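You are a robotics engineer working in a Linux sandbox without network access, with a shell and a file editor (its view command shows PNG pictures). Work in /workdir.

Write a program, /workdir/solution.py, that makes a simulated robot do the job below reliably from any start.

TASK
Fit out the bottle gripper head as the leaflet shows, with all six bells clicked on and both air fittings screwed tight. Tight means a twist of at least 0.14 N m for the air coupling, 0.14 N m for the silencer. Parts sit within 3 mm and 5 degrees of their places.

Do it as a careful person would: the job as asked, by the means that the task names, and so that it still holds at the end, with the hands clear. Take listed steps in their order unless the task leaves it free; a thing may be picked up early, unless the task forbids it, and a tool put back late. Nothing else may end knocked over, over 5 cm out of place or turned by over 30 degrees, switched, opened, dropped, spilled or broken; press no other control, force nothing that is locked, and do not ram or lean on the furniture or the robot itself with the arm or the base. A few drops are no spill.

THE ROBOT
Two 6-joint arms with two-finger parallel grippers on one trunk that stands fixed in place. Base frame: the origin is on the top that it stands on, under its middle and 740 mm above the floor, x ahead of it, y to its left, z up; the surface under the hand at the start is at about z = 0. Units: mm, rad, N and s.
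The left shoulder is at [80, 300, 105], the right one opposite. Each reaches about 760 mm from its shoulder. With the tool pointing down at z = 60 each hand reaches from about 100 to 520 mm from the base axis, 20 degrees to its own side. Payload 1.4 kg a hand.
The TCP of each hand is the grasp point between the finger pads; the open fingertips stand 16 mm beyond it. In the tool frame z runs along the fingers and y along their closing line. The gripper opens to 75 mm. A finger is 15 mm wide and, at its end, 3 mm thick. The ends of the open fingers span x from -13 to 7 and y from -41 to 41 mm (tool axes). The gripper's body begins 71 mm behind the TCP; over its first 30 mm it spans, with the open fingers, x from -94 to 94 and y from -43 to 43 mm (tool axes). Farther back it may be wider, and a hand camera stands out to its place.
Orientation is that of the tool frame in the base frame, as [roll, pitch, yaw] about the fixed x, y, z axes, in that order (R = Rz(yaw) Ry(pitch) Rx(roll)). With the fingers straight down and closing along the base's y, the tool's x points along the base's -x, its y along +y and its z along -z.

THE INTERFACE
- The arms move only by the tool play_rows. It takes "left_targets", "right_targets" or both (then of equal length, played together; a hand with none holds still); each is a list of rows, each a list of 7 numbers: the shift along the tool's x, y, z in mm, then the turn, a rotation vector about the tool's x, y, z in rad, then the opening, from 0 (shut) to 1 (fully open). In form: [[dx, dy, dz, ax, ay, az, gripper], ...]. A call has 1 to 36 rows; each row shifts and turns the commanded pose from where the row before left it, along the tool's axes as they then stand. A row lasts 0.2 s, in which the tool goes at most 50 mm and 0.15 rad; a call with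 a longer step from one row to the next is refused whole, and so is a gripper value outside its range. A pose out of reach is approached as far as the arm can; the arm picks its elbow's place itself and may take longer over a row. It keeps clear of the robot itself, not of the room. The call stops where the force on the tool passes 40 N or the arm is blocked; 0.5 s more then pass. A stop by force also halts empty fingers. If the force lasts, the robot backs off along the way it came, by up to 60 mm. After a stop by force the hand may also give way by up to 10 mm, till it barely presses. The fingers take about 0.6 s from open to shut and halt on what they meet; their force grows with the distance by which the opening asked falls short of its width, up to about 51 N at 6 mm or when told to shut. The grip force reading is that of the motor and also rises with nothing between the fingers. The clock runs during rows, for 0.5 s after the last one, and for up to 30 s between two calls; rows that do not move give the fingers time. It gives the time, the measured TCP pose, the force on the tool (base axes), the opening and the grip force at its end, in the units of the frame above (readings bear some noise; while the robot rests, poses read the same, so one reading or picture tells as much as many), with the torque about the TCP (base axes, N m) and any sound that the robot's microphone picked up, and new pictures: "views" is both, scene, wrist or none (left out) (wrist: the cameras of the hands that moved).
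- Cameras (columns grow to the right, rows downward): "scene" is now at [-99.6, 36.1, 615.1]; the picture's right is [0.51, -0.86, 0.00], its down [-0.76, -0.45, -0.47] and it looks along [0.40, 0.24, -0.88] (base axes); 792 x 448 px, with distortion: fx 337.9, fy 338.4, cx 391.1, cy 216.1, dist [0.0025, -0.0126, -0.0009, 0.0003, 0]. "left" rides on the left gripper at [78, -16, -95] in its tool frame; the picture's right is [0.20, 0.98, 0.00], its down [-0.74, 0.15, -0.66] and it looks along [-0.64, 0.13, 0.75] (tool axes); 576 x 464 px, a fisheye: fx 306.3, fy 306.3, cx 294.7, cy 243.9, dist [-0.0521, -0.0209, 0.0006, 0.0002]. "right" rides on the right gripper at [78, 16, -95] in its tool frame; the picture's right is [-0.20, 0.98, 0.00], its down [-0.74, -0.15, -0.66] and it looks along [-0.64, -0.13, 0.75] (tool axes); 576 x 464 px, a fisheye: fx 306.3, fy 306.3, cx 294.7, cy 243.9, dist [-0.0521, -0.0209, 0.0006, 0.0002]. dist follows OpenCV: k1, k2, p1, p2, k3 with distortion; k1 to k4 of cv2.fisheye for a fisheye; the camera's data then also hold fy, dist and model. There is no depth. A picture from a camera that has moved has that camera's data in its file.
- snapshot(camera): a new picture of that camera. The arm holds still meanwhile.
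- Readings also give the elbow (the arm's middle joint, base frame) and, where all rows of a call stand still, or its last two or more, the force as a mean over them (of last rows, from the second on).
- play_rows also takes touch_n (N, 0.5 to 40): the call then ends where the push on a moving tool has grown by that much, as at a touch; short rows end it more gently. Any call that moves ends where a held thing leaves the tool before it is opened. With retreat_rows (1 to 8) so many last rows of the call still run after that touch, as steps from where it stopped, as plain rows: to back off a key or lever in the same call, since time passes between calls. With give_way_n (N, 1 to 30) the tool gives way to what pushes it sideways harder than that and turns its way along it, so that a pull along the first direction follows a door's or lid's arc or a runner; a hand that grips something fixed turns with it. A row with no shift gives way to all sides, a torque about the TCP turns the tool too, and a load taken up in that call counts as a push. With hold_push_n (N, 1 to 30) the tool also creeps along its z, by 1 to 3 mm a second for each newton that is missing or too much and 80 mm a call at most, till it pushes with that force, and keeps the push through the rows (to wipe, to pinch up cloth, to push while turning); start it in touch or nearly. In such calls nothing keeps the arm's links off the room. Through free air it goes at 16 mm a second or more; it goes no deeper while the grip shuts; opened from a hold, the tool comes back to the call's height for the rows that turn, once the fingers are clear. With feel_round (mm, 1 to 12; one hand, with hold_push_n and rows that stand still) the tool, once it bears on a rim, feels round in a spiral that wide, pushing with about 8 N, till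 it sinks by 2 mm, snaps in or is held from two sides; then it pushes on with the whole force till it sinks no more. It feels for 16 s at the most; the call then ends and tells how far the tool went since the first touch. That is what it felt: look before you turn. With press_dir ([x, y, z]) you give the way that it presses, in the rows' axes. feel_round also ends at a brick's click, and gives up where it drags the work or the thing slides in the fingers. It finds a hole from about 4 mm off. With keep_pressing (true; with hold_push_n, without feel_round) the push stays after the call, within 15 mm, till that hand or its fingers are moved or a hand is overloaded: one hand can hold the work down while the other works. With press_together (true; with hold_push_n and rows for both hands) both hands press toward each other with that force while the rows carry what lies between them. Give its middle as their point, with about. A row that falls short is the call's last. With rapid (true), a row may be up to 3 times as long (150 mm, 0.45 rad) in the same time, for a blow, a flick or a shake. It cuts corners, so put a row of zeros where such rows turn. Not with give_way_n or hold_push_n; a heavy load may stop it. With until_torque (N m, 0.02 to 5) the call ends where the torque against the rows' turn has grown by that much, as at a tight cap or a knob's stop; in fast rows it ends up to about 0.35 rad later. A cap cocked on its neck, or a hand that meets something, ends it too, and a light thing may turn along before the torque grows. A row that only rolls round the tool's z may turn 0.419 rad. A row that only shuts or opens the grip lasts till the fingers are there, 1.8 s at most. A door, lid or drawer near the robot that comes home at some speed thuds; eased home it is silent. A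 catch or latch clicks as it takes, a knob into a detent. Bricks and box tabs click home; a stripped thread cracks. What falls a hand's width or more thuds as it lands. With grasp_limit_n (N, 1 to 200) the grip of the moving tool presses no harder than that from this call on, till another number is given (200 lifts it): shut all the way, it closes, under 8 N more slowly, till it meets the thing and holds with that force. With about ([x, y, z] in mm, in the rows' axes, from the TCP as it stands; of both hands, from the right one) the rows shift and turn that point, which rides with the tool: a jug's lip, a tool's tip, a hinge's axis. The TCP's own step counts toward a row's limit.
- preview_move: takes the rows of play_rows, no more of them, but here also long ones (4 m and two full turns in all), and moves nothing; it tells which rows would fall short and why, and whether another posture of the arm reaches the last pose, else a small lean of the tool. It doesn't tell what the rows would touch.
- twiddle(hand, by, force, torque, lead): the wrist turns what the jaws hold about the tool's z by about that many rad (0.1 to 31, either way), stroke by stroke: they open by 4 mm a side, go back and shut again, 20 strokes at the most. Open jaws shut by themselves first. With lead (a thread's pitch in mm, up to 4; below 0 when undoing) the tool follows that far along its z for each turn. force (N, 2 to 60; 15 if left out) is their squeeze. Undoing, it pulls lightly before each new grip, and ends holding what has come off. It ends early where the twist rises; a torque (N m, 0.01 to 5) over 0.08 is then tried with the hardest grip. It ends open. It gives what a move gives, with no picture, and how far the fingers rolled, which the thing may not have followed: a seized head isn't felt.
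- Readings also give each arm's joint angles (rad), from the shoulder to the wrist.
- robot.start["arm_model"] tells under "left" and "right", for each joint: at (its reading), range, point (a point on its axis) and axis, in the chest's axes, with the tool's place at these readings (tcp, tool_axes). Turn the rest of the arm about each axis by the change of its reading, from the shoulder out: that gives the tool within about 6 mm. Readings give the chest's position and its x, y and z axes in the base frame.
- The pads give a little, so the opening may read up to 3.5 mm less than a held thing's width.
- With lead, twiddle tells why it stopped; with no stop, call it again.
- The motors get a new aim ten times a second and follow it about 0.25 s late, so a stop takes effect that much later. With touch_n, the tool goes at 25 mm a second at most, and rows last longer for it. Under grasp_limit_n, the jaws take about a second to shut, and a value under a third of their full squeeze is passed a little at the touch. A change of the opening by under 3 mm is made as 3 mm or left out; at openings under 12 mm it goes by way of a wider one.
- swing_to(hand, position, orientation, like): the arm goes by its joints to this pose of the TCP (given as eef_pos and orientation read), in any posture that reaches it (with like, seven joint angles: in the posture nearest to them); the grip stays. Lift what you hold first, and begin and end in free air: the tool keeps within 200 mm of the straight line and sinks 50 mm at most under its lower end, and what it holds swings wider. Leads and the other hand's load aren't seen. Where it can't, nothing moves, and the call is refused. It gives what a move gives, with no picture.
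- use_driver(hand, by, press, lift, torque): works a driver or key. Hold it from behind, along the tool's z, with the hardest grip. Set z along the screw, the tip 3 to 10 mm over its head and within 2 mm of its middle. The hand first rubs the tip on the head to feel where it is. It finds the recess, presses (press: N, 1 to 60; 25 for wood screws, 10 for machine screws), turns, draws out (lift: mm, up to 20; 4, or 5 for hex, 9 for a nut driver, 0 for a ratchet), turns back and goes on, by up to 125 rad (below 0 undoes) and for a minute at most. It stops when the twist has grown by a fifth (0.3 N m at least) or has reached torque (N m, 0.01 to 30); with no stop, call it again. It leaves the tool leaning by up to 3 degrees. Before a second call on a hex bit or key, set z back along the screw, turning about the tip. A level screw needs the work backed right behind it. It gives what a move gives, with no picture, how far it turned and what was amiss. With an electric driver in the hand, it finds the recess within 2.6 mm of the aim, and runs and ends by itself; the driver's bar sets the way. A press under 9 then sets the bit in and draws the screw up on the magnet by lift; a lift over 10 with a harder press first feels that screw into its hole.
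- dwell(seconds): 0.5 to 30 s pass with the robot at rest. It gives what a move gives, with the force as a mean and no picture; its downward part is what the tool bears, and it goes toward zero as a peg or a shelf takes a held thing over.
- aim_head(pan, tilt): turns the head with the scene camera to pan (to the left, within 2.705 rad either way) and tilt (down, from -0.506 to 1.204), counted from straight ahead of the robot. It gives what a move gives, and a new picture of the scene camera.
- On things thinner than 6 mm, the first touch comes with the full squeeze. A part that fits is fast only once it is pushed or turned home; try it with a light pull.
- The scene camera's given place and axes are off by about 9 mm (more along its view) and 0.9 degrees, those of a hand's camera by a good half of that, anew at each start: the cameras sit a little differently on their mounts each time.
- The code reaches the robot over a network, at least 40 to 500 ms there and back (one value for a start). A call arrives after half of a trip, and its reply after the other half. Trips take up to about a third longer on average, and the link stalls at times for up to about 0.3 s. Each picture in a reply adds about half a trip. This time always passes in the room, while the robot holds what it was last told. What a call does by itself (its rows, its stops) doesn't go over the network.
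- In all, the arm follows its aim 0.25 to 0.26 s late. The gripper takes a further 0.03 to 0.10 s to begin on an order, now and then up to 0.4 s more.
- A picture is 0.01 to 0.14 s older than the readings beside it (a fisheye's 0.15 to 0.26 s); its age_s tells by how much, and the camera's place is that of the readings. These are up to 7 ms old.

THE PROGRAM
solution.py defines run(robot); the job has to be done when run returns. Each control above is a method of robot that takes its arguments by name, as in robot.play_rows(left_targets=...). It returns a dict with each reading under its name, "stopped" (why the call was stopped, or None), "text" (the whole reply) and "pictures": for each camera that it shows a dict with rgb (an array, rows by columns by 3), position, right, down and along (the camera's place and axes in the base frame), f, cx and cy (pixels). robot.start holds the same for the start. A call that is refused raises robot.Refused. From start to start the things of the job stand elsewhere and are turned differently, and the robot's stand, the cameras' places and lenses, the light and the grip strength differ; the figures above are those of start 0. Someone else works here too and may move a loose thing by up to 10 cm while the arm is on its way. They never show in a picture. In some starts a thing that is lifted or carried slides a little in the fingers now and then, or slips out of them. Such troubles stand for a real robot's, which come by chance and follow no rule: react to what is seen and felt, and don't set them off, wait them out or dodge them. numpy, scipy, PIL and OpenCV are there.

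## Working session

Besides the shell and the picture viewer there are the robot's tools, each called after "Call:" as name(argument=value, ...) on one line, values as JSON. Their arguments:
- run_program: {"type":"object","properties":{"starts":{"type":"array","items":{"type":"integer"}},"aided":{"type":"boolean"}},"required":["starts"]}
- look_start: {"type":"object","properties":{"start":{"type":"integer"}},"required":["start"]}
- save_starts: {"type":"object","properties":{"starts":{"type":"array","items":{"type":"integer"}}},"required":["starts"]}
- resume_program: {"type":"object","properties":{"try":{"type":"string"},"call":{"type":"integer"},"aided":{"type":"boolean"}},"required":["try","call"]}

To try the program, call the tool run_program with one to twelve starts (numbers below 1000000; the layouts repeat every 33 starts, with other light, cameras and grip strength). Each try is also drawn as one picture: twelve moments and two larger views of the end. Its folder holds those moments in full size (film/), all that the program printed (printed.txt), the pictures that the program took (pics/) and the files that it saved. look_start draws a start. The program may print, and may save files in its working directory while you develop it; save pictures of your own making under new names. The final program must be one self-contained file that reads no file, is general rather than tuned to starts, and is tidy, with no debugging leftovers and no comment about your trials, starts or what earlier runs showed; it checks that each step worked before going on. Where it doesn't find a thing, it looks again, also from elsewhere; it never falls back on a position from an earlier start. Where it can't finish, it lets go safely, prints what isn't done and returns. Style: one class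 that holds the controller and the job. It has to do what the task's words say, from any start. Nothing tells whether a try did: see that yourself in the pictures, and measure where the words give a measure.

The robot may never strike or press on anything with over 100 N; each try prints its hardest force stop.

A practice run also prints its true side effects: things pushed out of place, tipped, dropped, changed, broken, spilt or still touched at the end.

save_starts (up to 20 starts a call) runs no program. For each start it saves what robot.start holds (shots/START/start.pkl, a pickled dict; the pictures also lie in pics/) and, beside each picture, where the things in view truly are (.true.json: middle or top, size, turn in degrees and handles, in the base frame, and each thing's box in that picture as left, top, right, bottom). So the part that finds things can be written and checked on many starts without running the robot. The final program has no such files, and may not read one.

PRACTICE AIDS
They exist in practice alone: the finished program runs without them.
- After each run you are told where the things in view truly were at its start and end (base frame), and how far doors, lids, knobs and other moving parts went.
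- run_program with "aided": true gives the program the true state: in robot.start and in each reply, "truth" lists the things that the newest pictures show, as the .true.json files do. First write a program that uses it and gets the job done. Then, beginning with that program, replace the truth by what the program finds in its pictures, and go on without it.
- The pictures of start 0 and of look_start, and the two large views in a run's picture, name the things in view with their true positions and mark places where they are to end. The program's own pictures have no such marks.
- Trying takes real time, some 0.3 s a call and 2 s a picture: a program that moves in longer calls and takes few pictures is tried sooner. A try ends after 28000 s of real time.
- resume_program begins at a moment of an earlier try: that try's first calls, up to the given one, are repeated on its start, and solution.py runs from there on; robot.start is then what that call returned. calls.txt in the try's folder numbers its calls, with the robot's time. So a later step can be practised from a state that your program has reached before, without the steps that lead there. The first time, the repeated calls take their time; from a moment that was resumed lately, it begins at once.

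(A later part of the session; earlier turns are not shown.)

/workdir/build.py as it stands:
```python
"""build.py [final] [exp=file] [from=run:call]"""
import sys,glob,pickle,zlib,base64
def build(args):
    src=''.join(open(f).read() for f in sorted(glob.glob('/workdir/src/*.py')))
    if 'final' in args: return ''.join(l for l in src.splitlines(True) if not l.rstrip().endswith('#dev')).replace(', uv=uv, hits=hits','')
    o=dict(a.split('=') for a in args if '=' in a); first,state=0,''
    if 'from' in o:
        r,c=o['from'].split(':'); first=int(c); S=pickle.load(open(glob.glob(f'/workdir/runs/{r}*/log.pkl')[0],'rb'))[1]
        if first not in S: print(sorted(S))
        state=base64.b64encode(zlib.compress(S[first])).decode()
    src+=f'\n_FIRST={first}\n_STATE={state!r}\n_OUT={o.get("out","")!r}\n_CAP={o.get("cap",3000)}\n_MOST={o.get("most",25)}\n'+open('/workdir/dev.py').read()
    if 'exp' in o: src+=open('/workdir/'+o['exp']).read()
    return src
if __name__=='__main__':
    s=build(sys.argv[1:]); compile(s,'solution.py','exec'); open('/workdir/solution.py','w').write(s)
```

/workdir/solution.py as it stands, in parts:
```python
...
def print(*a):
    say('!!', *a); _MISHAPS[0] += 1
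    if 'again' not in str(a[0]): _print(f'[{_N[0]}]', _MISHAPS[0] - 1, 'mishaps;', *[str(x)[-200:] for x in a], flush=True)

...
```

```bash
cd /workdir && for d in runs/032_*; do echo == $d; grep -E 'BIAS|over off|lower|nudged|felt|stroke 0.0 off|!!|result|held|sits|twists' $d/say.txt | sed -E 's/\] \[[^]]*\] F.*/]/' | cut -c1-90 | awk '{ $1=""; printf "%s |", $0} END {print ""}' | sed 's/ off//g' | fold -w 3000; done
```

```text
== runs/032_start14
 held [0.76, 0.9] [ 1.04 -0.02 -2.64 0.03 0.07 0.06] | held [0.46, 0.26, 0.26, 0.4, 0.51, 0.49, 0.28, 0.35, 0.3, 0.16, 0.18] [ 0.18 0.05 | BIAS (tool axes) [0.5 1.73] | over [-0.3 0.7 2.6] | lower [ 2.1 -0.5 4.7] | stroke 0.0 [ 1.6 -1.5 3.6] | twists [0.19 0.16 0.14 0.2 0.31 0.39] | sits (0.8, array([ 0.22, -0.18, -0.54, -0.13, -0.01, -0. ])) | result coupling True | held [0.88, 0.88] [-0.75 0.02 -0.74 0. 0.01 0.08] | held [0.87, 0.86] [-0.48 0.08 -0.47 0.06 0.12 0.08] | !! Trying again: a silencer does not come down to the table | held [0.01, 0.54, 0.23, None, 0.22, 0.69, 0.55, 0.76, 0.67, 0.19, 0.15] [-11.81 | held [0.61, 0.67] [-0.12 0.08 -0.87 0.36 0.02 -0.11] | BIAS (tool axes) [0.59 1.7 ] | over [-0.1 0.4 0.1] | lower [-0.6 0.1 10.9] | lower [-0.8 0.4 10.5] | nudged [ 0.2 0.8 11.7] | lower [-1.2 1.3 10.9] | nudged [ 0.4 1.7 13.7] | lower [-0.4 0.6 10.9] | lower [-1. -0.2 10.7] | nudged [ 0.2 -0.6 11.4] | lower [-0.4 1.1 11.2] | nudged [-1.9 0.6 13.1] | lower [-0.8 0.7 11.1] | lower [-0.8 1.7 10.9] | nudged [ 2.6 0.2 12.8] | lower [ 0.2 -0. 10.9] | lower [-0.2 -0.1 11.6] | felt [ 2.4 -0.5 10. ] | held [0.67, 0.67] [ 0.08 0.01 -0.15 0.02 0.04 -0. ] | BIAS (tool axes) [0.61 1.69] | over [-0. 0.4 -1. ] | lower [ 0.4 -0.2 11.2] | lower [ 0.1 -1.6 4.9] | stroke 0.0 [ 1.2 -0.8 3.2] | twists [0.25 0.21 0.33 0.33] | sits (0.85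, array([ 0.52, 0.04, -0.6 , 0.44, -0.06, 0. ])) | result silencer True |
== runs/032_start18
 held [0.89, 0.94] [ 0.71 -0.01 -1.33 0.02 0.22 0.22] | held [0.8, 0.89] [ 0.69 -0.04 -0.35 0.08 -0.41 0.18] | held [0.79, 0.83] [ 0.97 0.06 1.37 0.02 -0.26 -0. ] | BIAS (tool axes) [1.76 0.26] | over [-0.2 1. 1.3] | lower [-0. 0.7 11.3] | lower [0.4 1.3 5.8] | stroke 0.0 [0.6 1.3 4.4] | twists [0.18 0.26 0.21 0.07 0.36] | sits (0.81, array([ 0.17, 0.14, -0.12, 0.3 , 0.04, -0. ])) | result coupling True | held [0.83, 0.88] [-0.32 -1.14 -1.18 0.24 0.85 -0.23] | held [0.86, 0.87] [ 1.15 0.06 0.12 -0.01 -0.16 -0.06] | stopped: stopped in row 13 (right hand): the held thing left the tool; the commanded | !! Trying again: a carry was stopped: stopped in row 13 (right hand): the held thing | held [0.97, 0.99] [ 0.12 0.01 0.54 -0. 0.11 -0.06] | held [0.9, 0.93] [ 0.45 -0.08 0.03 -0.16 -0.41 -0.2 ] | held [0.8, 0.79] [ 0.17 0.05 -0.44 0.11 -0.07 -0.02] | BIAS (tool axes) [-0.27 1.78] | over [ 0.2 -0. -0.2] | lower [-0.6 0.5 10.6] | lower [-0.7 -0.1 10.6] | nudged [ 1.2 1.2 13.2] | lower [-0.3 -0.2 10.6] | lower [-0.7 0.4 10.8] | nudged [-1.1 1.9 12.8] | lower [-1. 0.5 10.4] | lower [-1. 0.6 10.4] | nudged [ 1.1 -1.5 13.5] | lower [-0.2 -1.1 4.1] | stroke 0.0 [-0.6 -1.5 3.1] | twists [0.2 0.28 0.17 0.15 0.28] | sits (0.94, array([ 0.16, -0.11, -0.28, 0.07, 0.06, -0. ])) | result silencer True |
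== runs/032_start2
 held [0.79, 0.84] [ 0.8 0.16 -0.03 -0.11 -0.23 -0.13] | held [0.4, 0.51, 0.25, 0.33, 0.34, 0.33, 0.27, 0.14, 0.23, 0.22, 0.2] [ 0.73 -0.14 | BIAS (tool axes) [0.77 1.62] | over [0.4 1.1 0.6] | lower [1.6 0.4 5. ] | stroke 0.0 [1.4 0.1 3.4] | twists [0.05 0.21 0.18 0.21 0.35 0.4 ] | sits (0.88, array([ 0.22, 0.29, -0.69, 0.18, 0.29, 0. ])) | result coupling True | held [0.87, 0.87] [-0.37 -0.02 -0.06 0.01 0.1 0.03] | held [0.9, 0.92] [ 0.12 -0.16 -0.36 0.09 -0.21 0.12] | held [0.75, 0.82] [ 0.97 -0.12 -2.47 0.2 -1.08 -0.07] | BIAS (tool axes) [1.78 0.07] | held [0.78, 0.78] [ 0. 0.02 0.01 0.08 -0.02 -0.01] | BIAS (tool axes) [1.78 0.08] | over [-0. 0.7 0.1] | lower [0.7 0.2 4.9] | stroke 0.0 [0.5 0.2 3.6] | twists [0.1 0.2 0.23 0.22 0.43 0.39] | sits (0.96, array([ 0.26, -0.08, -0.57, 0.06, 0.12, 0. ])) | result silencer True |
== runs/032_start23
 held [0.87, 0.94] [-0.06 -0.25 -0.87 -0.02 -0.48 -0.03] | held [0.85, 0.83] [-0.48 -0.24 -0.76 0.04 0.06 -0.01] | BIAS (tool axes) [-0.83 -1.59] | over [0.9 0.1 0.7] | lower [-1. 1.1 4.9] | stroke 0.0 [-1.4 0.3 3.4] | twists [0.19 0.21 0.33 0.28] | sits (0.9, array([ 0.34, 0.05, -0.4 , -0.02, -0.19, 0. ])) | result coupling True | held [0.9, 0.9] [ 0.39 -0.28 0.08 -0.02 0.13 -0.09] | held [0.86, 0.94] [-0.68 -0.09 0.24 -0.15 -0.49 -0.32] | held [0.73, 0.75] [-0.2 -0.22 -0.65 -0.01 -0.07 0. ] | BIAS (tool axes) [-1.19 -1.28] | over [-0.2 0.5 -1. ] | lower [ 1. 0.2 11. ] | lower [ 0.9 -0.6 11.6] | nudged [ 0.5 0.9 11.7] | lower [-0.7 1.5 12.1] | nudged [-0. 2.2 10.8] | lower [-1. 0.3 4.5] | stroke 0.0 [-0.8 0.8 2.8] | twists [0.19 0.18 0.24 0.11 0.13 0.18 0.35 0.33] | sits (0.65, array([ 0.19, -0.18, -0.14, 0.15, 0.12, 0. ])) | result silencer True |
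== runs/032_start31
 held [0.9, 0.91] [-1.22 -0.01 -1.24 0.02 0.1 0.12] | held [0.62, 0.65] [-0.25 0.18 -0.15 -0.12 -0.06 -0.15] | held [0.63, 0.64] [-0.25 -0.03 -0.36 0.14 -0. -0.02] | BIAS (tool axes) [ 1.72 -0.44] | over [-1.1 -0.3 0.6] | lower [-0.3 0.4 10.5] | lower [-0.4 0.3 10.5] | nudged [-0.2 0.8 13.6] | lower [-0.3 -1.6 10.8] | lower [-1.1 -1.8 10.9] | nudged [-0.8 0.9 14.3] | lower [-0.1 2.1 5.2] | stroke 0.0 [1.3 0.6 3.8] | twists [0.11 0.15 0.27 0.28] | sits (0.91, array([ 0.13, 0.05, 0.06, 0.21, -0.21, -0. ])) | result coupling True | held [0.93, 0.93] [ 0.16 -0.02 0.33 -0.02 0.13 -0.03] | held [0.84, 0.81] [-0.39 -0.1 -0.51 0.02 0.17 -0. ] | BIAS (tool axes) [0.11 1.8 ] | over [ 0.2 -0.5 2.2] | lower [ 0.6 0.6 11.4] | lower [ 0.6 0.5 11.1] | nudged [ 1. 2.3 13.6] | lower [-1.1 1.4 11.5] | lower [-2. 1.2 11.1] | nudged [-0.1 1.2 13.3] | lower [ 0.1 -0.1 11.2] | lower [-0.2 -0.4 11.3] | nudged [ 0.7 -0.8 13. ] | lower [-0. -0.3 4.8] | stroke 0.0 [0.5 0.2 3.2] | twists [0.22 0.26 0.33] | sits (0.95, array([-0.13, -0.01, -0.02, 0.22, 0.22, -0. ])) | result silencer True |
== runs/032_start9
 held [0.89, 0.9] [ 0. -0.23 -0.69 -0.12 0.04 0.57] | held [0.86, 0.83] [-0.27 0.04 -0.64 -0.12 -0.22 -0.15] | held [0.78, 0.79] [-0.43 -0.15 -0.92 0.07 0.14 -0.01] | BIAS (tool axes) [ 1.76 -0.24] | over [0.8 0.4 1.5] | lower [-1. -0.6 10.7] | lower [-1.8 -0.7 10.3] | nudged [-0.8 1. 12.7] | lower [0.1 0.5 9.2] | lower [-0.1 1.9 4.8] | stroke 0.0 [ 1.1 -0.8 3.6] | twists [0.22 0.23 0.24 0.19 0.09 0.37 0.56] | sits (0.83, array([ 0.24, 0.3 , -0.73, -0. , 0.32, 0. ])) | result coupling True | held [0.68, 0.67] [-0.08 -0.3 -0.67 0.04 -0.12 -0.06] | held [0.81, 0.83] [-0.06 0.05 -0.78 0.06 0. -0.01] | BIAS (tool axes) [-1.77 -0.1 ] | over [0.5 0.5 1.1] | lower [-0.6 -0.3 3.9]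 | stroke 0.0 [-0.3 -0.6 2.9] | twists [0.24 0.24 0.45 0.36] | sits (0.97, array([ 0.37, 0.11, -0.49, -0.09, 0.07, -0. ])) | result silencer True |
```

```bash
cd /workdir && grep -B14 -A14 'does not come down' runs/032_start14/say.txt | cut -c1-200
```

```text
[104]   sits (0.8, array([ 0.22, -0.18, -0.54, -0.13, -0.01, -0.  ]))
[104] result coupling True
[104] silencer left cost 58.7 [282. 532.  14.] 89 -> [298. 586.  21.] lean 0 w 26.5 t 228.0
[108]   pick (0.98, array([ 0.67,  0.15, -0.86]), 90)
[111]   grip 25.9 55.3 [-0.33 -0.06  1.04]
[114]   held [0.88, 0.88] [-0.75  0.02 -0.74  0.    0.01  0.08]
[116]    down off [-1.  -0.1 -0.6] [-0.1  0.2 -0.2] F [0.6, 0.3, 1.4] Mz -0.01 w 25.9 55.0  T
[118] silencer left cost 14.3 [291. 596.  14.] 90 -> [196. -17.  22.] lean 38 w 26.5 t 251.9
[122]   pick (0.9, array([-1.15, -0.67, -0.74]), 89)
[125]   grip 25.7 55.2 [-0.17 -0.6   1.19]
[129]   held [0.87, 0.86] [-0.48  0.08 -0.47  0.06  0.12  0.08]
[131]    down off [1.5 1.2 8. ] [ 0.9 -0.6 -0.2] F [0.0, 0.7, -0.8] Mz -0.02 w 25.0 54.8  T
[132]    down off [1.5 1.8 8.1] [ 0.9 -0.6 -0.4] F [-0.1, 0.1, -0.2] Mz 0.02 w 25.0 54.9  T
[133]    down off [1.4 2.4 8.9] [ 0.7 -0.3 -0.2] F [-0.6, 2.6, -0.6] Mz -0.01 w 25.0 54.6  T
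[133] !! Trying again: a silencer does not come down to the table
[139]   held [0.01, 0.54, 0.23, None, 0.22, 0.69, 0.55, 0.76, 0.67, 0.19, 0.15] [-11.81   0.2    4.34  -0.13  14.58  -0.21]
[141]    down off [ 0.4 -2.9  0.4] [-0.7 -0.3  0.4] F [0.1, 1.6, -1.4] Mz -0.01 w 25.0 55.2  T
[143] silencer left cost -5.7 [220. 513.   0.] 0 -> [   0. -146.    0.] lean 9 w 26.5 t 307.2
[147]   pick (0.9, array([ 0.19,  0.88, -1.24]), 0)
[150]   grip 25.9 54.9 [ 0.6   0.45 -0.21]
[153]   plate [0.28 0.06 0.08]
[153]   held [0.61, 0.67] [-0.12  0.08 -0.87  0.36  0.02 -0.11]
[153]   BIAS (tool axes) [0.59 1.7 ]
[155]    over off [-0.1  0.4  0.1] [ 0.2 -0.1 -0. ] F [1.4, -0.9, 0.4] Mz -0.01 w 25.9 54.8  
[156]    lower off [-0.6  0.1 10.9] [-0.1 -0.1 -0.2] F [-2.0, 1.6, -1.1] Mz -0.01 w 25.9 55.2  T
[157]    lower off [-0.8  0.4 10.5] [ 0.1  0.1 -0.1] F [-1.3, 1.1, -1.8] Mz -0.01 w 25.9 55.3  T
[159]    nudged off [ 0.2  0.8 11.7] [ 0.3  0.3 -0. ] F [1.2, -1.5, 0.7] Mz -0.02 w 25.9 55.2  
[160]    lower off [-1.2  1.3 10.9] [0.1 0.1 0.1] F [0.9, 0.0, 1.7] Mz 0.01 w 25.9 54.9  T
[162]    nudged off [ 0.4  1.7 13.7] [-0.1  0.1  0.1] F [-1.5, 0.0, 0.4] Mz 0.01 w 25.9 55.0  
```

```bash
cd /workdir && cat src/b_geom.py src/d_room.py src/z_run.py
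```

```text
# ---------------------------------------------------------------- poses and kinematics


def pose(position=(0, 0, 0), turn=(0, 0, 0)):
    """Pose(s) from positions and rotation vectors."""
    position, turn = np.broadcast_arrays(np.asarray(position, float), np.asarray(turn, float))
    T = np.zeros(position.shape[:-1] + (4, 4))
    T[..., :3, :3] = Rotation.from_rotvec(np.array(turn)).as_matrix()
    T[..., :3, 3], T[..., 3, 3] = position, 1
    return T


def hinge(axis, angle, position=(0, 0, 0)):
    """Pose(s) turned about the x, y or z axis (0, 1, 2)."""
    i, j = (axis + 1) % 3, (axis + 2) % 3
    T = np.zeros(np.shape(angle) + (4, 4))
    T[..., i, i] = T[..., j, j] = np.cos(angle)
    T[..., j, i], T[..., i, j] = np.sin(angle), -np.sin(angle)
    T[..., axis, axis], T[..., 3, 3], T[..., :3, 3] = 1, 1, position
    return T


def inverse(T):
    return np.linalg.inv(T)


def twist(T):
    """Shift and rotation vector of pose(s)."""
    return np.concatenate([T[..., :3, 3], Rotation.from_matrix(T[..., :3, :3]).as_rotvec()], -1)


def untwist(x):
    return pose(x[..., :3], x[..., 3:])


def carry(T, points):
    return np.asarray(points) @ np.swapaxes(T[..., :3, :3], -1, -2) + (T[:3, 3] if T.ndim == 2 else T[:, None, :3, 3])


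def unit(v):
    return v / (np.linalg.norm(v, axis=-1, keepdims=True) + 1e-12)


def spread(shift, degrees):
    """Covariance of a twist."""
    return np.diag(np.r_[np.broadcast_to(shift, 3), np.radians(np.broadcast_to(degrees, 3))] ** 2)


def seen_from(T, covariance):
    """The covariance of a twist in the frame T, in the frame that T is given in."""
    R = T[:3, :3]
    A = np.block([[R, np.cross(T[:3, 3], R.T).T], [np.zeros((3, 3)), R]])
    return A @ covariance @ A.T


def above(T, height):
    return pose((0, 0, height)) @ T


def righted(T):
    """The pose with its z axis tipped upright the shortest way."""
    axis = unit(np.cross(T[:3, 2], (0, 0, 1)))
    return pose(T[:3, 3], axis * np.arccos(np.clip(T[2, 2], -1, 1))) @ pose(-T[:3, 3]) @ T


def shoulder(hand):
    return np.array([60.0, 300.0 * SIDE[hand], 105.0])


def links(hand, q):
    """Frames of shoulder, elbow, wrist pitch, wrist centre and tool for joint angles (..., 6)."""
    s = SIDE[hand]
    upper = hinge(2, -s * q[..., 0], shoulder(hand)) @ hinge(1, q[..., 1], (20, 0, 0))
    fore = upper @ hinge(1, q[..., 2], (0, 0, 264))
    pitch = fore @ hinge(1, q[..., 3], (-60, 0, 245))
    wrist = pitch @ hinge(0, s * (np.pi / 2 - q[..., 4]), (0, 0, 74))
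    return upper, fore, pitch, wrist, wrist @ hinge(2, -s * q[..., 5]) @ hinge(2, 0, (44, 0, 166.3))


def joints(hand, T):
    """Joint angles for tool pose(s); NaN beyond the arm's length."""
    s = SIDE[hand]
    w = (T @ [-44, 0, -166.3, 1])[..., :3] - shoulder(hand)
    yaw = np.arctan2(w[..., 1], w[..., 0])
    A = hinge(2, -yaw) @ T
    swing = -np.arcsin(np.clip(A[..., 1, 2], -1, 1))
    pitch = np.arctan2(A[..., 0, 2], A[..., 2, 2]) % (2 * np.pi)
    C = hinge(0, -swing) @ hinge(1, -pitch) @ A
    r = np.hypot(w[..., 0], w[..., 1]) - 20 - 74 * np.sin(pitch)
    z = w[..., 2] - 74 * np.cos(pitch)
    fore = np.hypot(245, 60)
    cosine = (r * r + z * z - 264 ** 2 - fore ** 2) / (2 * 264 * fore)
    bend = np.arccos(np.where(abs(cosine) < 1, cosine, np.nan))
    lift = np.arctan2(r, z) - np.arctan2(fore * np.sin(bend), 264 + fore * np.cos(bend))
    elbow = bend + np.arctan2(60, 245)
    return np.stack([-s * yaw, lift, elbow, pitch - lift - elbow, np.pi / 2 - s * swing,
                     -s * np.arctan2(C[..., 1, 0], C[..., 0, 0])], -1)


def slack(q):
    """How far the arm is from being stretched out; 150 mm count as a radian."""
    return np.nan_to_num((515 - 516 * np.cos(np.maximum(q[..., 2] - 0.24, 0) / 2)) / 150, nan=-1.0)


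def elbow_room(q):
    """How far the arm is from folding its camera onto its upper arm, counted likewise."""
    upper, *_, tool = links("left", q)
    camera = (tool @ [80, -16, -130, 1] - upper[..., 3])[..., :3]
    return (np.linalg.norm(np.cross(camera, upper[..., :3, 2]), axis=-1) - 66) / 150


def leeway(q):
    """How far joint angles stay from their limits."""
    return np.fmin(np.minimum(np.minimum(q - JOINT_LOW, JOINT_HIGH - q).min(-1), elbow_room(q)), slack(q))


def sagging(hand, q, errors):
    """True less read joint angles: zero errors and the sag under the arm's own weight."""
    upper, fore, pitch, wrist, tool = links(hand, q)
    at = [T[..., :3, 3] for T in (upper, fore, pitch, wrist)]
    axes = [upper[..., :3, 1]] * 3 + [-SIDE[hand] * wrist[..., :3, 0]]
    centres = [(at[0] + at[1]) / 2, (at[1] + at[2]) / 2, 0.3 * at[2] + 0.7 * at[3], at[3] + 54 * tool[..., :3, 2]]
    weights = [12.7, 9.8, 4.4, 9.8]
    offset = np.zeros(np.shape(q)) + errors[:6]
    for j in range(4):
        lever = sum(w * (c - at[j]) for w, c in zip(weights[j:], centres[j:])) / 1000
        offset[..., j + 1] += errors[18 + j] * (lever[..., 0] * axes[j][..., 1] - lever[..., 1] * axes[j][..., 0])
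    return offset


def footing(hand, errors):
    """How the arm's base truly stands."""
    return pose(shoulder(hand) + errors[6:9], errors[9:12]) @ pose(-shoulder(hand))


def true_tool(hand, q, errors):
    return footing(hand, errors) @ links(hand, q + sagging(hand, q, errors))[-1]


def camera_mount(hand, errors):
    s = SIDE[hand]
    down, along = unit(np.array([-0.7385, 0.1528 * s, -0.6567])), unit(np.array([-0.643, 0.1333 * s, 0.7542]))
    right = unit(np.cross(down, along))
    T = pose(np.array([78, -16 * s, -95]) + errors[12:15], errors[15:18])
    T[:3, :3] = T[:3, :3] @ np.column_stack([right, np.cross(along, right), along])
    return T


# ---------------------------------------------------------------- room to move


def finger_at(z):
    """The back edge and the thickness of a finger at some tool z."""
    return [np.interp(-z, -FINGER[:, 0], FINGER[:, k]) for k in (1, 2)]


def gripper_balls(hand, width):
    """Balls (x, y, z, r) in the tool's frame that fill the fingers, their housing and the camera."""
    balls = []
    for z, count in ((14, 3), (8, 3), (1, 4), (-8, 4), (-18, 4), (-30, 4), (-42, 4), (-55, 4)):
        back, thickness = finger_at(z)
        r = thickness / 2
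        xs = np.linspace(back + r, FINGER_FRONT - r, count)
        balls += [(x, s * (width / 2 + r), z, r) for x in xs for s in (1, -1)]
    balls += [(x, y, -84, 17) for x in np.linspace(-77, -4, 4) for y in (-29, 0, 29)]
    balls += [(x, -SIDE[hand] * y, z, r) for x, y, z, r in ((85, 16, -103, 18), (55, 11, -111, 12), (25, 6, -117, 12))]
    return np.array(balls + [(-44, 0, -130, 38), (-44, 0, -166, 40)], float)


def part_balls(kind):
    points = np.vstack([ring[::2] for ring in hoops(kind, 2.0)])
    return np.column_stack([points, np.full(len(points), 3.5)])


def moved(T, balls):
    centres = carry(T, balls[:, :3])
    return np.concatenate([centres, np.broadcast_to(balls[:, 3:], centres.shape[:-1] + (1,))], -1)


def arm_balls(hand, q, shares=(0.5, 0.75, 1.0)):
    """Balls (..., n, 4) round the wrist's motor and at these shares of the forearm; negative ones on the upper arm."""
    base, elbow, pitch, wrist = links(hand, q)[:4]
    centres = [elbow[..., 3] + abs(t) * ((pitch if t > 0 else base) - elbow)[..., 3] for t in shares]
    balls = np.stack(centres + [wrist @ [-55, 0, 0, 1]], -2)
    balls[..., 3] = 45
    return balls


def bottom(balls):
    return (balls[..., 2] - balls[..., 3]).min(-1)


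def part_posts(kind, T):
    """Posts that hold a part."""
    if standing(T):
        tops = [(r, carry(T, (0, 0, top))) for body in SHAPE[kind] for r, _, _, top in body.tubes]
        return np.array([(x, y, r, 0, z) for r, (x, y, z) in tops])
    radius, axis = PART[kind].radius, np.outer((0.15, 0.5, 0.85), (0, 0, PART[kind].height))
    return np.array([(x, y, radius + 2, 0, z + radius) for x, y, z in carry(T, axis)])


def outside(*gaps):
    """Distance from a shape, given how far a point is beyond each of its faces; negative inside."""
    return np.sqrt(sum(np.maximum(gap, 0) ** 2 for gap in gaps)) + np.minimum(np.max(np.broadcast_arrays(*gaps), 0), 0)


def spacing(posts, others, balls):
    """The least distance between each set of balls (sets, n, 4) and some posts and other balls."""
    p, least = balls[..., :3].astype(np.float32), np.float32(999)
    low, high = p.min((0, 1)) - 90, p.max((0, 1)) + 90
    for x, y, radius, bore, top in posts.astype(np.float32):
        if low[0] - radius < x < high[0] + radius and low[1] - radius < y < high[1] + radius and top > low[2]:
            off = np.hypot(p[..., 0] - x, p[..., 1] - y)
            aside = np.maximum(off - radius, bore - off) if bore else off - radius
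            least = np.minimum(least, outside(aside, p[..., 2] - top))
    for ball in others.astype(np.float32):
        if ((low - ball[3] < ball[:3]) & (ball[:3] < high + ball[3])).all():
            least = np.minimum(least, np.linalg.norm(p - ball[:3], axis=-1) - ball[3] - 8)
    return (least - balls[..., 3]).min(-1)


def own_body(hand):
    """Posts and balls that fill the robot's feet, its mast and its other arm, parked."""
    feet = np.vstack([MAST_FOOT] + [ARM_FOOT + [*shoulder(side)[:2], 0, 0, 0] for side in SIDE])
    other = "left" if hand == "right" else "right"
    return feet, np.vstack([MAST, arm_balls(other, PARKED, (-1, -0.7, -0.35, 0, 0.35))])


def body_gap(hand, q, opening):
    """How far the robot, which goes by its readings, takes its hand and forearm to be from its own body."""
    bulk = moved(links(hand, q)[-1], gripper_balls(hand, opening)[-25:])
    return spacing(*own_body(hand), np.concatenate([bulk, arm_balls(hand, q)], -2))


def foot_gap(hand, q, opening):
    """Likewise, how far it takes its hand to be from the boxes round its arms' feet."""
    x, y, z, r = np.moveaxis(moved(links(hand, q)[-1], gripper_balls(hand, opening)), -1, 0)
    offsets = abs(x - shoulder("left")[0]), abs(abs(y) - shoulder("left")[1]), z
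    return (outside(*[offset - size for offset, size in zip(offsets, FOOT_BOX)]) - r).min(-1)


def clearance(room, balls):
    """The least distance between each set of balls (sets, n, 4) and the things in the room. The table
    counts only for the large balls, since fingertips and parts are meant to come down to it."""
    balls = balls.astype(np.float32)
    p, r = balls[..., :3], balls[..., 3]
    x, y, z = np.moveaxis(carry(inverse(room.plate), p), -1, 0)
    least = np.minimum(outside(abs(x) - PLATE_HALF[0], abs(y) - PLATE_HALF[1], z - PLATE_TOP), np.where(r > 5, z, 99))
    least = np.minimum(least, BENCH[1, 0] - x)
    x, y, z = np.moveaxis(carry(inverse(room.leaflet), p), -1, 0)
    sine, cosine = np.sin(LEAFLET_LEAN), np.cos(LEAFLET_LEAN)
    least = np.minimum(least, np.max([z * sine - x * cosine, abs(y) - LEAFLET_HALF, z - LEAFLET_LENGTH * cosine,
                                      x - LEAFLET_LENGTH * sine - 30], 0) - 6)
    return np.minimum((least - r).min(-1), spacing(room.posts, room.balls, balls))


def bench_spots(plate, step, margin):
    """A grid of points on the bench."""
    xs, ys = (np.arange(low + margin, high - margin, step) for low, high in BENCH.T)
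    return carry(plate, [(x, y, 0) for x in xs for y in ys])


def inland(plate, points):
    """How far points are from the bench's edges."""
    at = carry(inverse(plate), points)[..., :2]
    return np.minimum(at - BENCH[0], BENCH[1] - at).min(-1)


def over_plate(plate, point):
    return (abs(carry(inverse(plate), point)[:2]) < PLATE_HALF).all()


def out_from_under(plate, point, radius):
    """The shift that takes a circle round this point clear of the plate's edge."""
    at = carry(inverse(plate), point)[:2]
    beyond = at - np.clip(at, -np.array(PLATE_HALF), PLATE_HALF)
    return plate[:3, :2] @ unit(beyond) * max(radius - np.linalg.norm(beyond), 0)


def leaning(yaw, lean):
    """Tool pose(s) with the pads' point at the origin, pointing down but for a lean toward yaw."""
    return hinge(2, yaw) @ hinge(1, np.pi - np.asarray(lean)) @ pose((0, 0, -PAD))


def between(A, B, step, turn=0.145):
    """Poses along the straight way from A to B, without A."""
    spin = twist(inverse(A) @ B)[3:]
    count = int(max(np.linalg.norm(B[:3, 3] - A[:3, 3]) / step, np.linalg.norm(spin) / turn)) + 1
    share = np.arange(1, count + 1)[:, None] / count
    poses = A @ pose(turn=share * spin)
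    poses[:, :3, 3] += share * (B[:3, 3] - A[:3, 3])
    return list(poses)


def joint_line(hand, a, b, step):
    """Joint angles along the straight way from a to b, a row apart, without a."""
    tools = links(hand, np.linspace(a, b, 21))[-1]
    steps = twist(inverse(tools[:-1]) @ tools[1:])
    shift, turn = np.linalg.norm(steps.reshape(-1, 2, 3), axis=2).max(0)
    count = int(20 * max(shift / step, turn / 0.135)) + 1
    return np.linspace(a, b, count + 1)[1:]


def standing(T):
    return tilt(T) < 0.3


def grasp_for(kind, T):
    return PART[kind].upright if standing(T) else PART[kind].across


def wide_open(how):
    return min(how.width + 18, FULL_OPENING)


def barely_open(how):
    return max(how.width + 11, 23)


def odd_grasps(kind, T):
    usual = grasp_for(kind, T)
    return [usual] + [how for how in ODD_GRASPS[kind] if how is not usual]


def grip_point(how, T):
    """Where the pads take part(s); high enough for the fingertips to clear the table."""
    return np.maximum((T @ [0, 0, how.height, 1])[..., :3], (-np.inf, -np.inf, 12))


def snagged(thing, how, tools, opening):
    """Which tool poses would bring the fingers against a thing on their way down, or shut them on the wrong spot."""
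    points, caught = carry(thing.pose, skin(thing.kind)), False
    for lift in 0, 7, 15, 25:
        gap = opening / 2 - 1 if lift else how.width / 2 + 2.5 + how.aside / 4
        x, y, z = np.moveaxis(carry(inverse(above(tools.reshape(-1, 4, 4), lift)), points), -1, 0)
        back, thickness = finger_at(z)
        in_line = (z < 16.5) & (x > back - 1) & (x < FINGER_FRONT + 1)
        caught |= (in_line & (abs(y) > gap) & (abs(y) < opening / 2 + thickness + 1)).any(1)
    return caught.reshape(tools.shape[:-2])


def underside(kind, in_hand, tool, opening):
    """How low a held part, or else a fingertip, reaches."""
    tips = [(x, y * (opening / 2 + 2), 15.5) for x in (-5, FINGER_FRONT) for y in (1, -1)]
    return carry(tool, np.vstack([carry(in_hand, skin(kind)), tips]))[:, 2].min()


def standing_grips(hand, kind, yaws, leans):
    """Tool pose(s) for a part that stands at the origin."""
    how = PART[kind].upright
    return above(leaning(yaws, leans), how.height) @ pose((0, SIDE[hand] * how.aside, 0))


def lying_grips(kind, T, leans):
    """Tool poses (..., leans, 2) across the axis of lying part(s), from its top's side and from its foot's."""
    heading = np.arctan2(T[..., 1, 2], T[..., 0, 2])[..., None, None] + [np.pi, 0]
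    tools = leaning(heading, np.asarray(leans)[:, None])
    tools[..., :3, 3] += grip_point(PART[kind].across, T)[..., None, None, :]
    return tools


def set_downs(kind, how, in_hand, spots, yaws, attitude):
    """Tool poses (spots, yaws), turned like attitude but for their yaw, at which a held part just touches the table."""
    tools = hinge(2, yaws) @ attitude + np.zeros((len(spots), 1, 1, 1))
    part_pose = tools @ in_hand
    tools[..., :2, 3] += spots[:, None, :2] - (part_pose @ [0, 0, PART[kind].across.height, 1])[..., :2]
    tools[..., 2, 3] -= underside(kind, in_hand, attitude, barely_open(how))
    return tools


def errand(cost, hand, thing, how, grip, goal, place=None, opening=None):
    """A plan to carry a thing from one tool pose to another: to a place on the plate, or to the table."""
    return Record(cost=cost, hand=hand, thing=thing, how=how, grip=grip, goal=goal, place=place,
                  opening=opening or wide_open(how))




def run(robot):
    Job(robot).work()
```

```bash
cd /workdir && python3 build.py final && wc solution.py && awk 'length>120' solution.py | wc -l; grep -n -E 'say\(|rep\(|#dev|checkpoint|things\(self\)|_tb|hits' solution.py; python3 - <<'E'
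import ast,builtins
src=open('/workdir/solution.py').read(); t=ast.parse(src)
names={n.id for n in ast.walk(t) if isinstance(n,ast.Name) and isinstance(n.ctx,ast.Load)}
attrs={n.attr for n in ast.walk(t) if isinstance(n,ast.Attribute) and isinstance(n.ctx,ast.Load)}
defs=[n.name for n in t.body if isinstance(n,(ast.FunctionDef,ast.ClassDef))]
consts=[x.id for n in t.body if isinstance(n,ast.Assign) for tg in n.targets for x in ast.walk(tg) if isinstance(x,ast.Name)]
print('unused',[d for d in defs+consts if d not in names])
job=[n for n in t.body if isinstance(n,ast.ClassDef)][0]
print('unused methods',[m.name for m in job.body if isinstance(m,ast.FunctionDef) and m.name not in attrs])
for f in ast.walk(t):
    if isinstance(f,ast.FunctionDef):
        st={n.id for n in ast.walk(f) if isinstance(n,ast.Name) and isinstance(n.ctx,ast.Store)}|{a.arg for a in f.args.args}
        ld={n.id for n in ast.walk(f) if isinstance(n,ast.Name) and isinstance(n.ctx,ast.Load)}
        u=st-ld-{'_','self'}
        if u: print(f.name,u)
E
```

```text
  2183  14432 113485 solution.py
0
493:    hits = (strength > 4) & (abs(gap - J @ x) < 0.8)
496:                  score=hits.mean(), count=len(uv))
unused []
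unused methods ['__init__']
```

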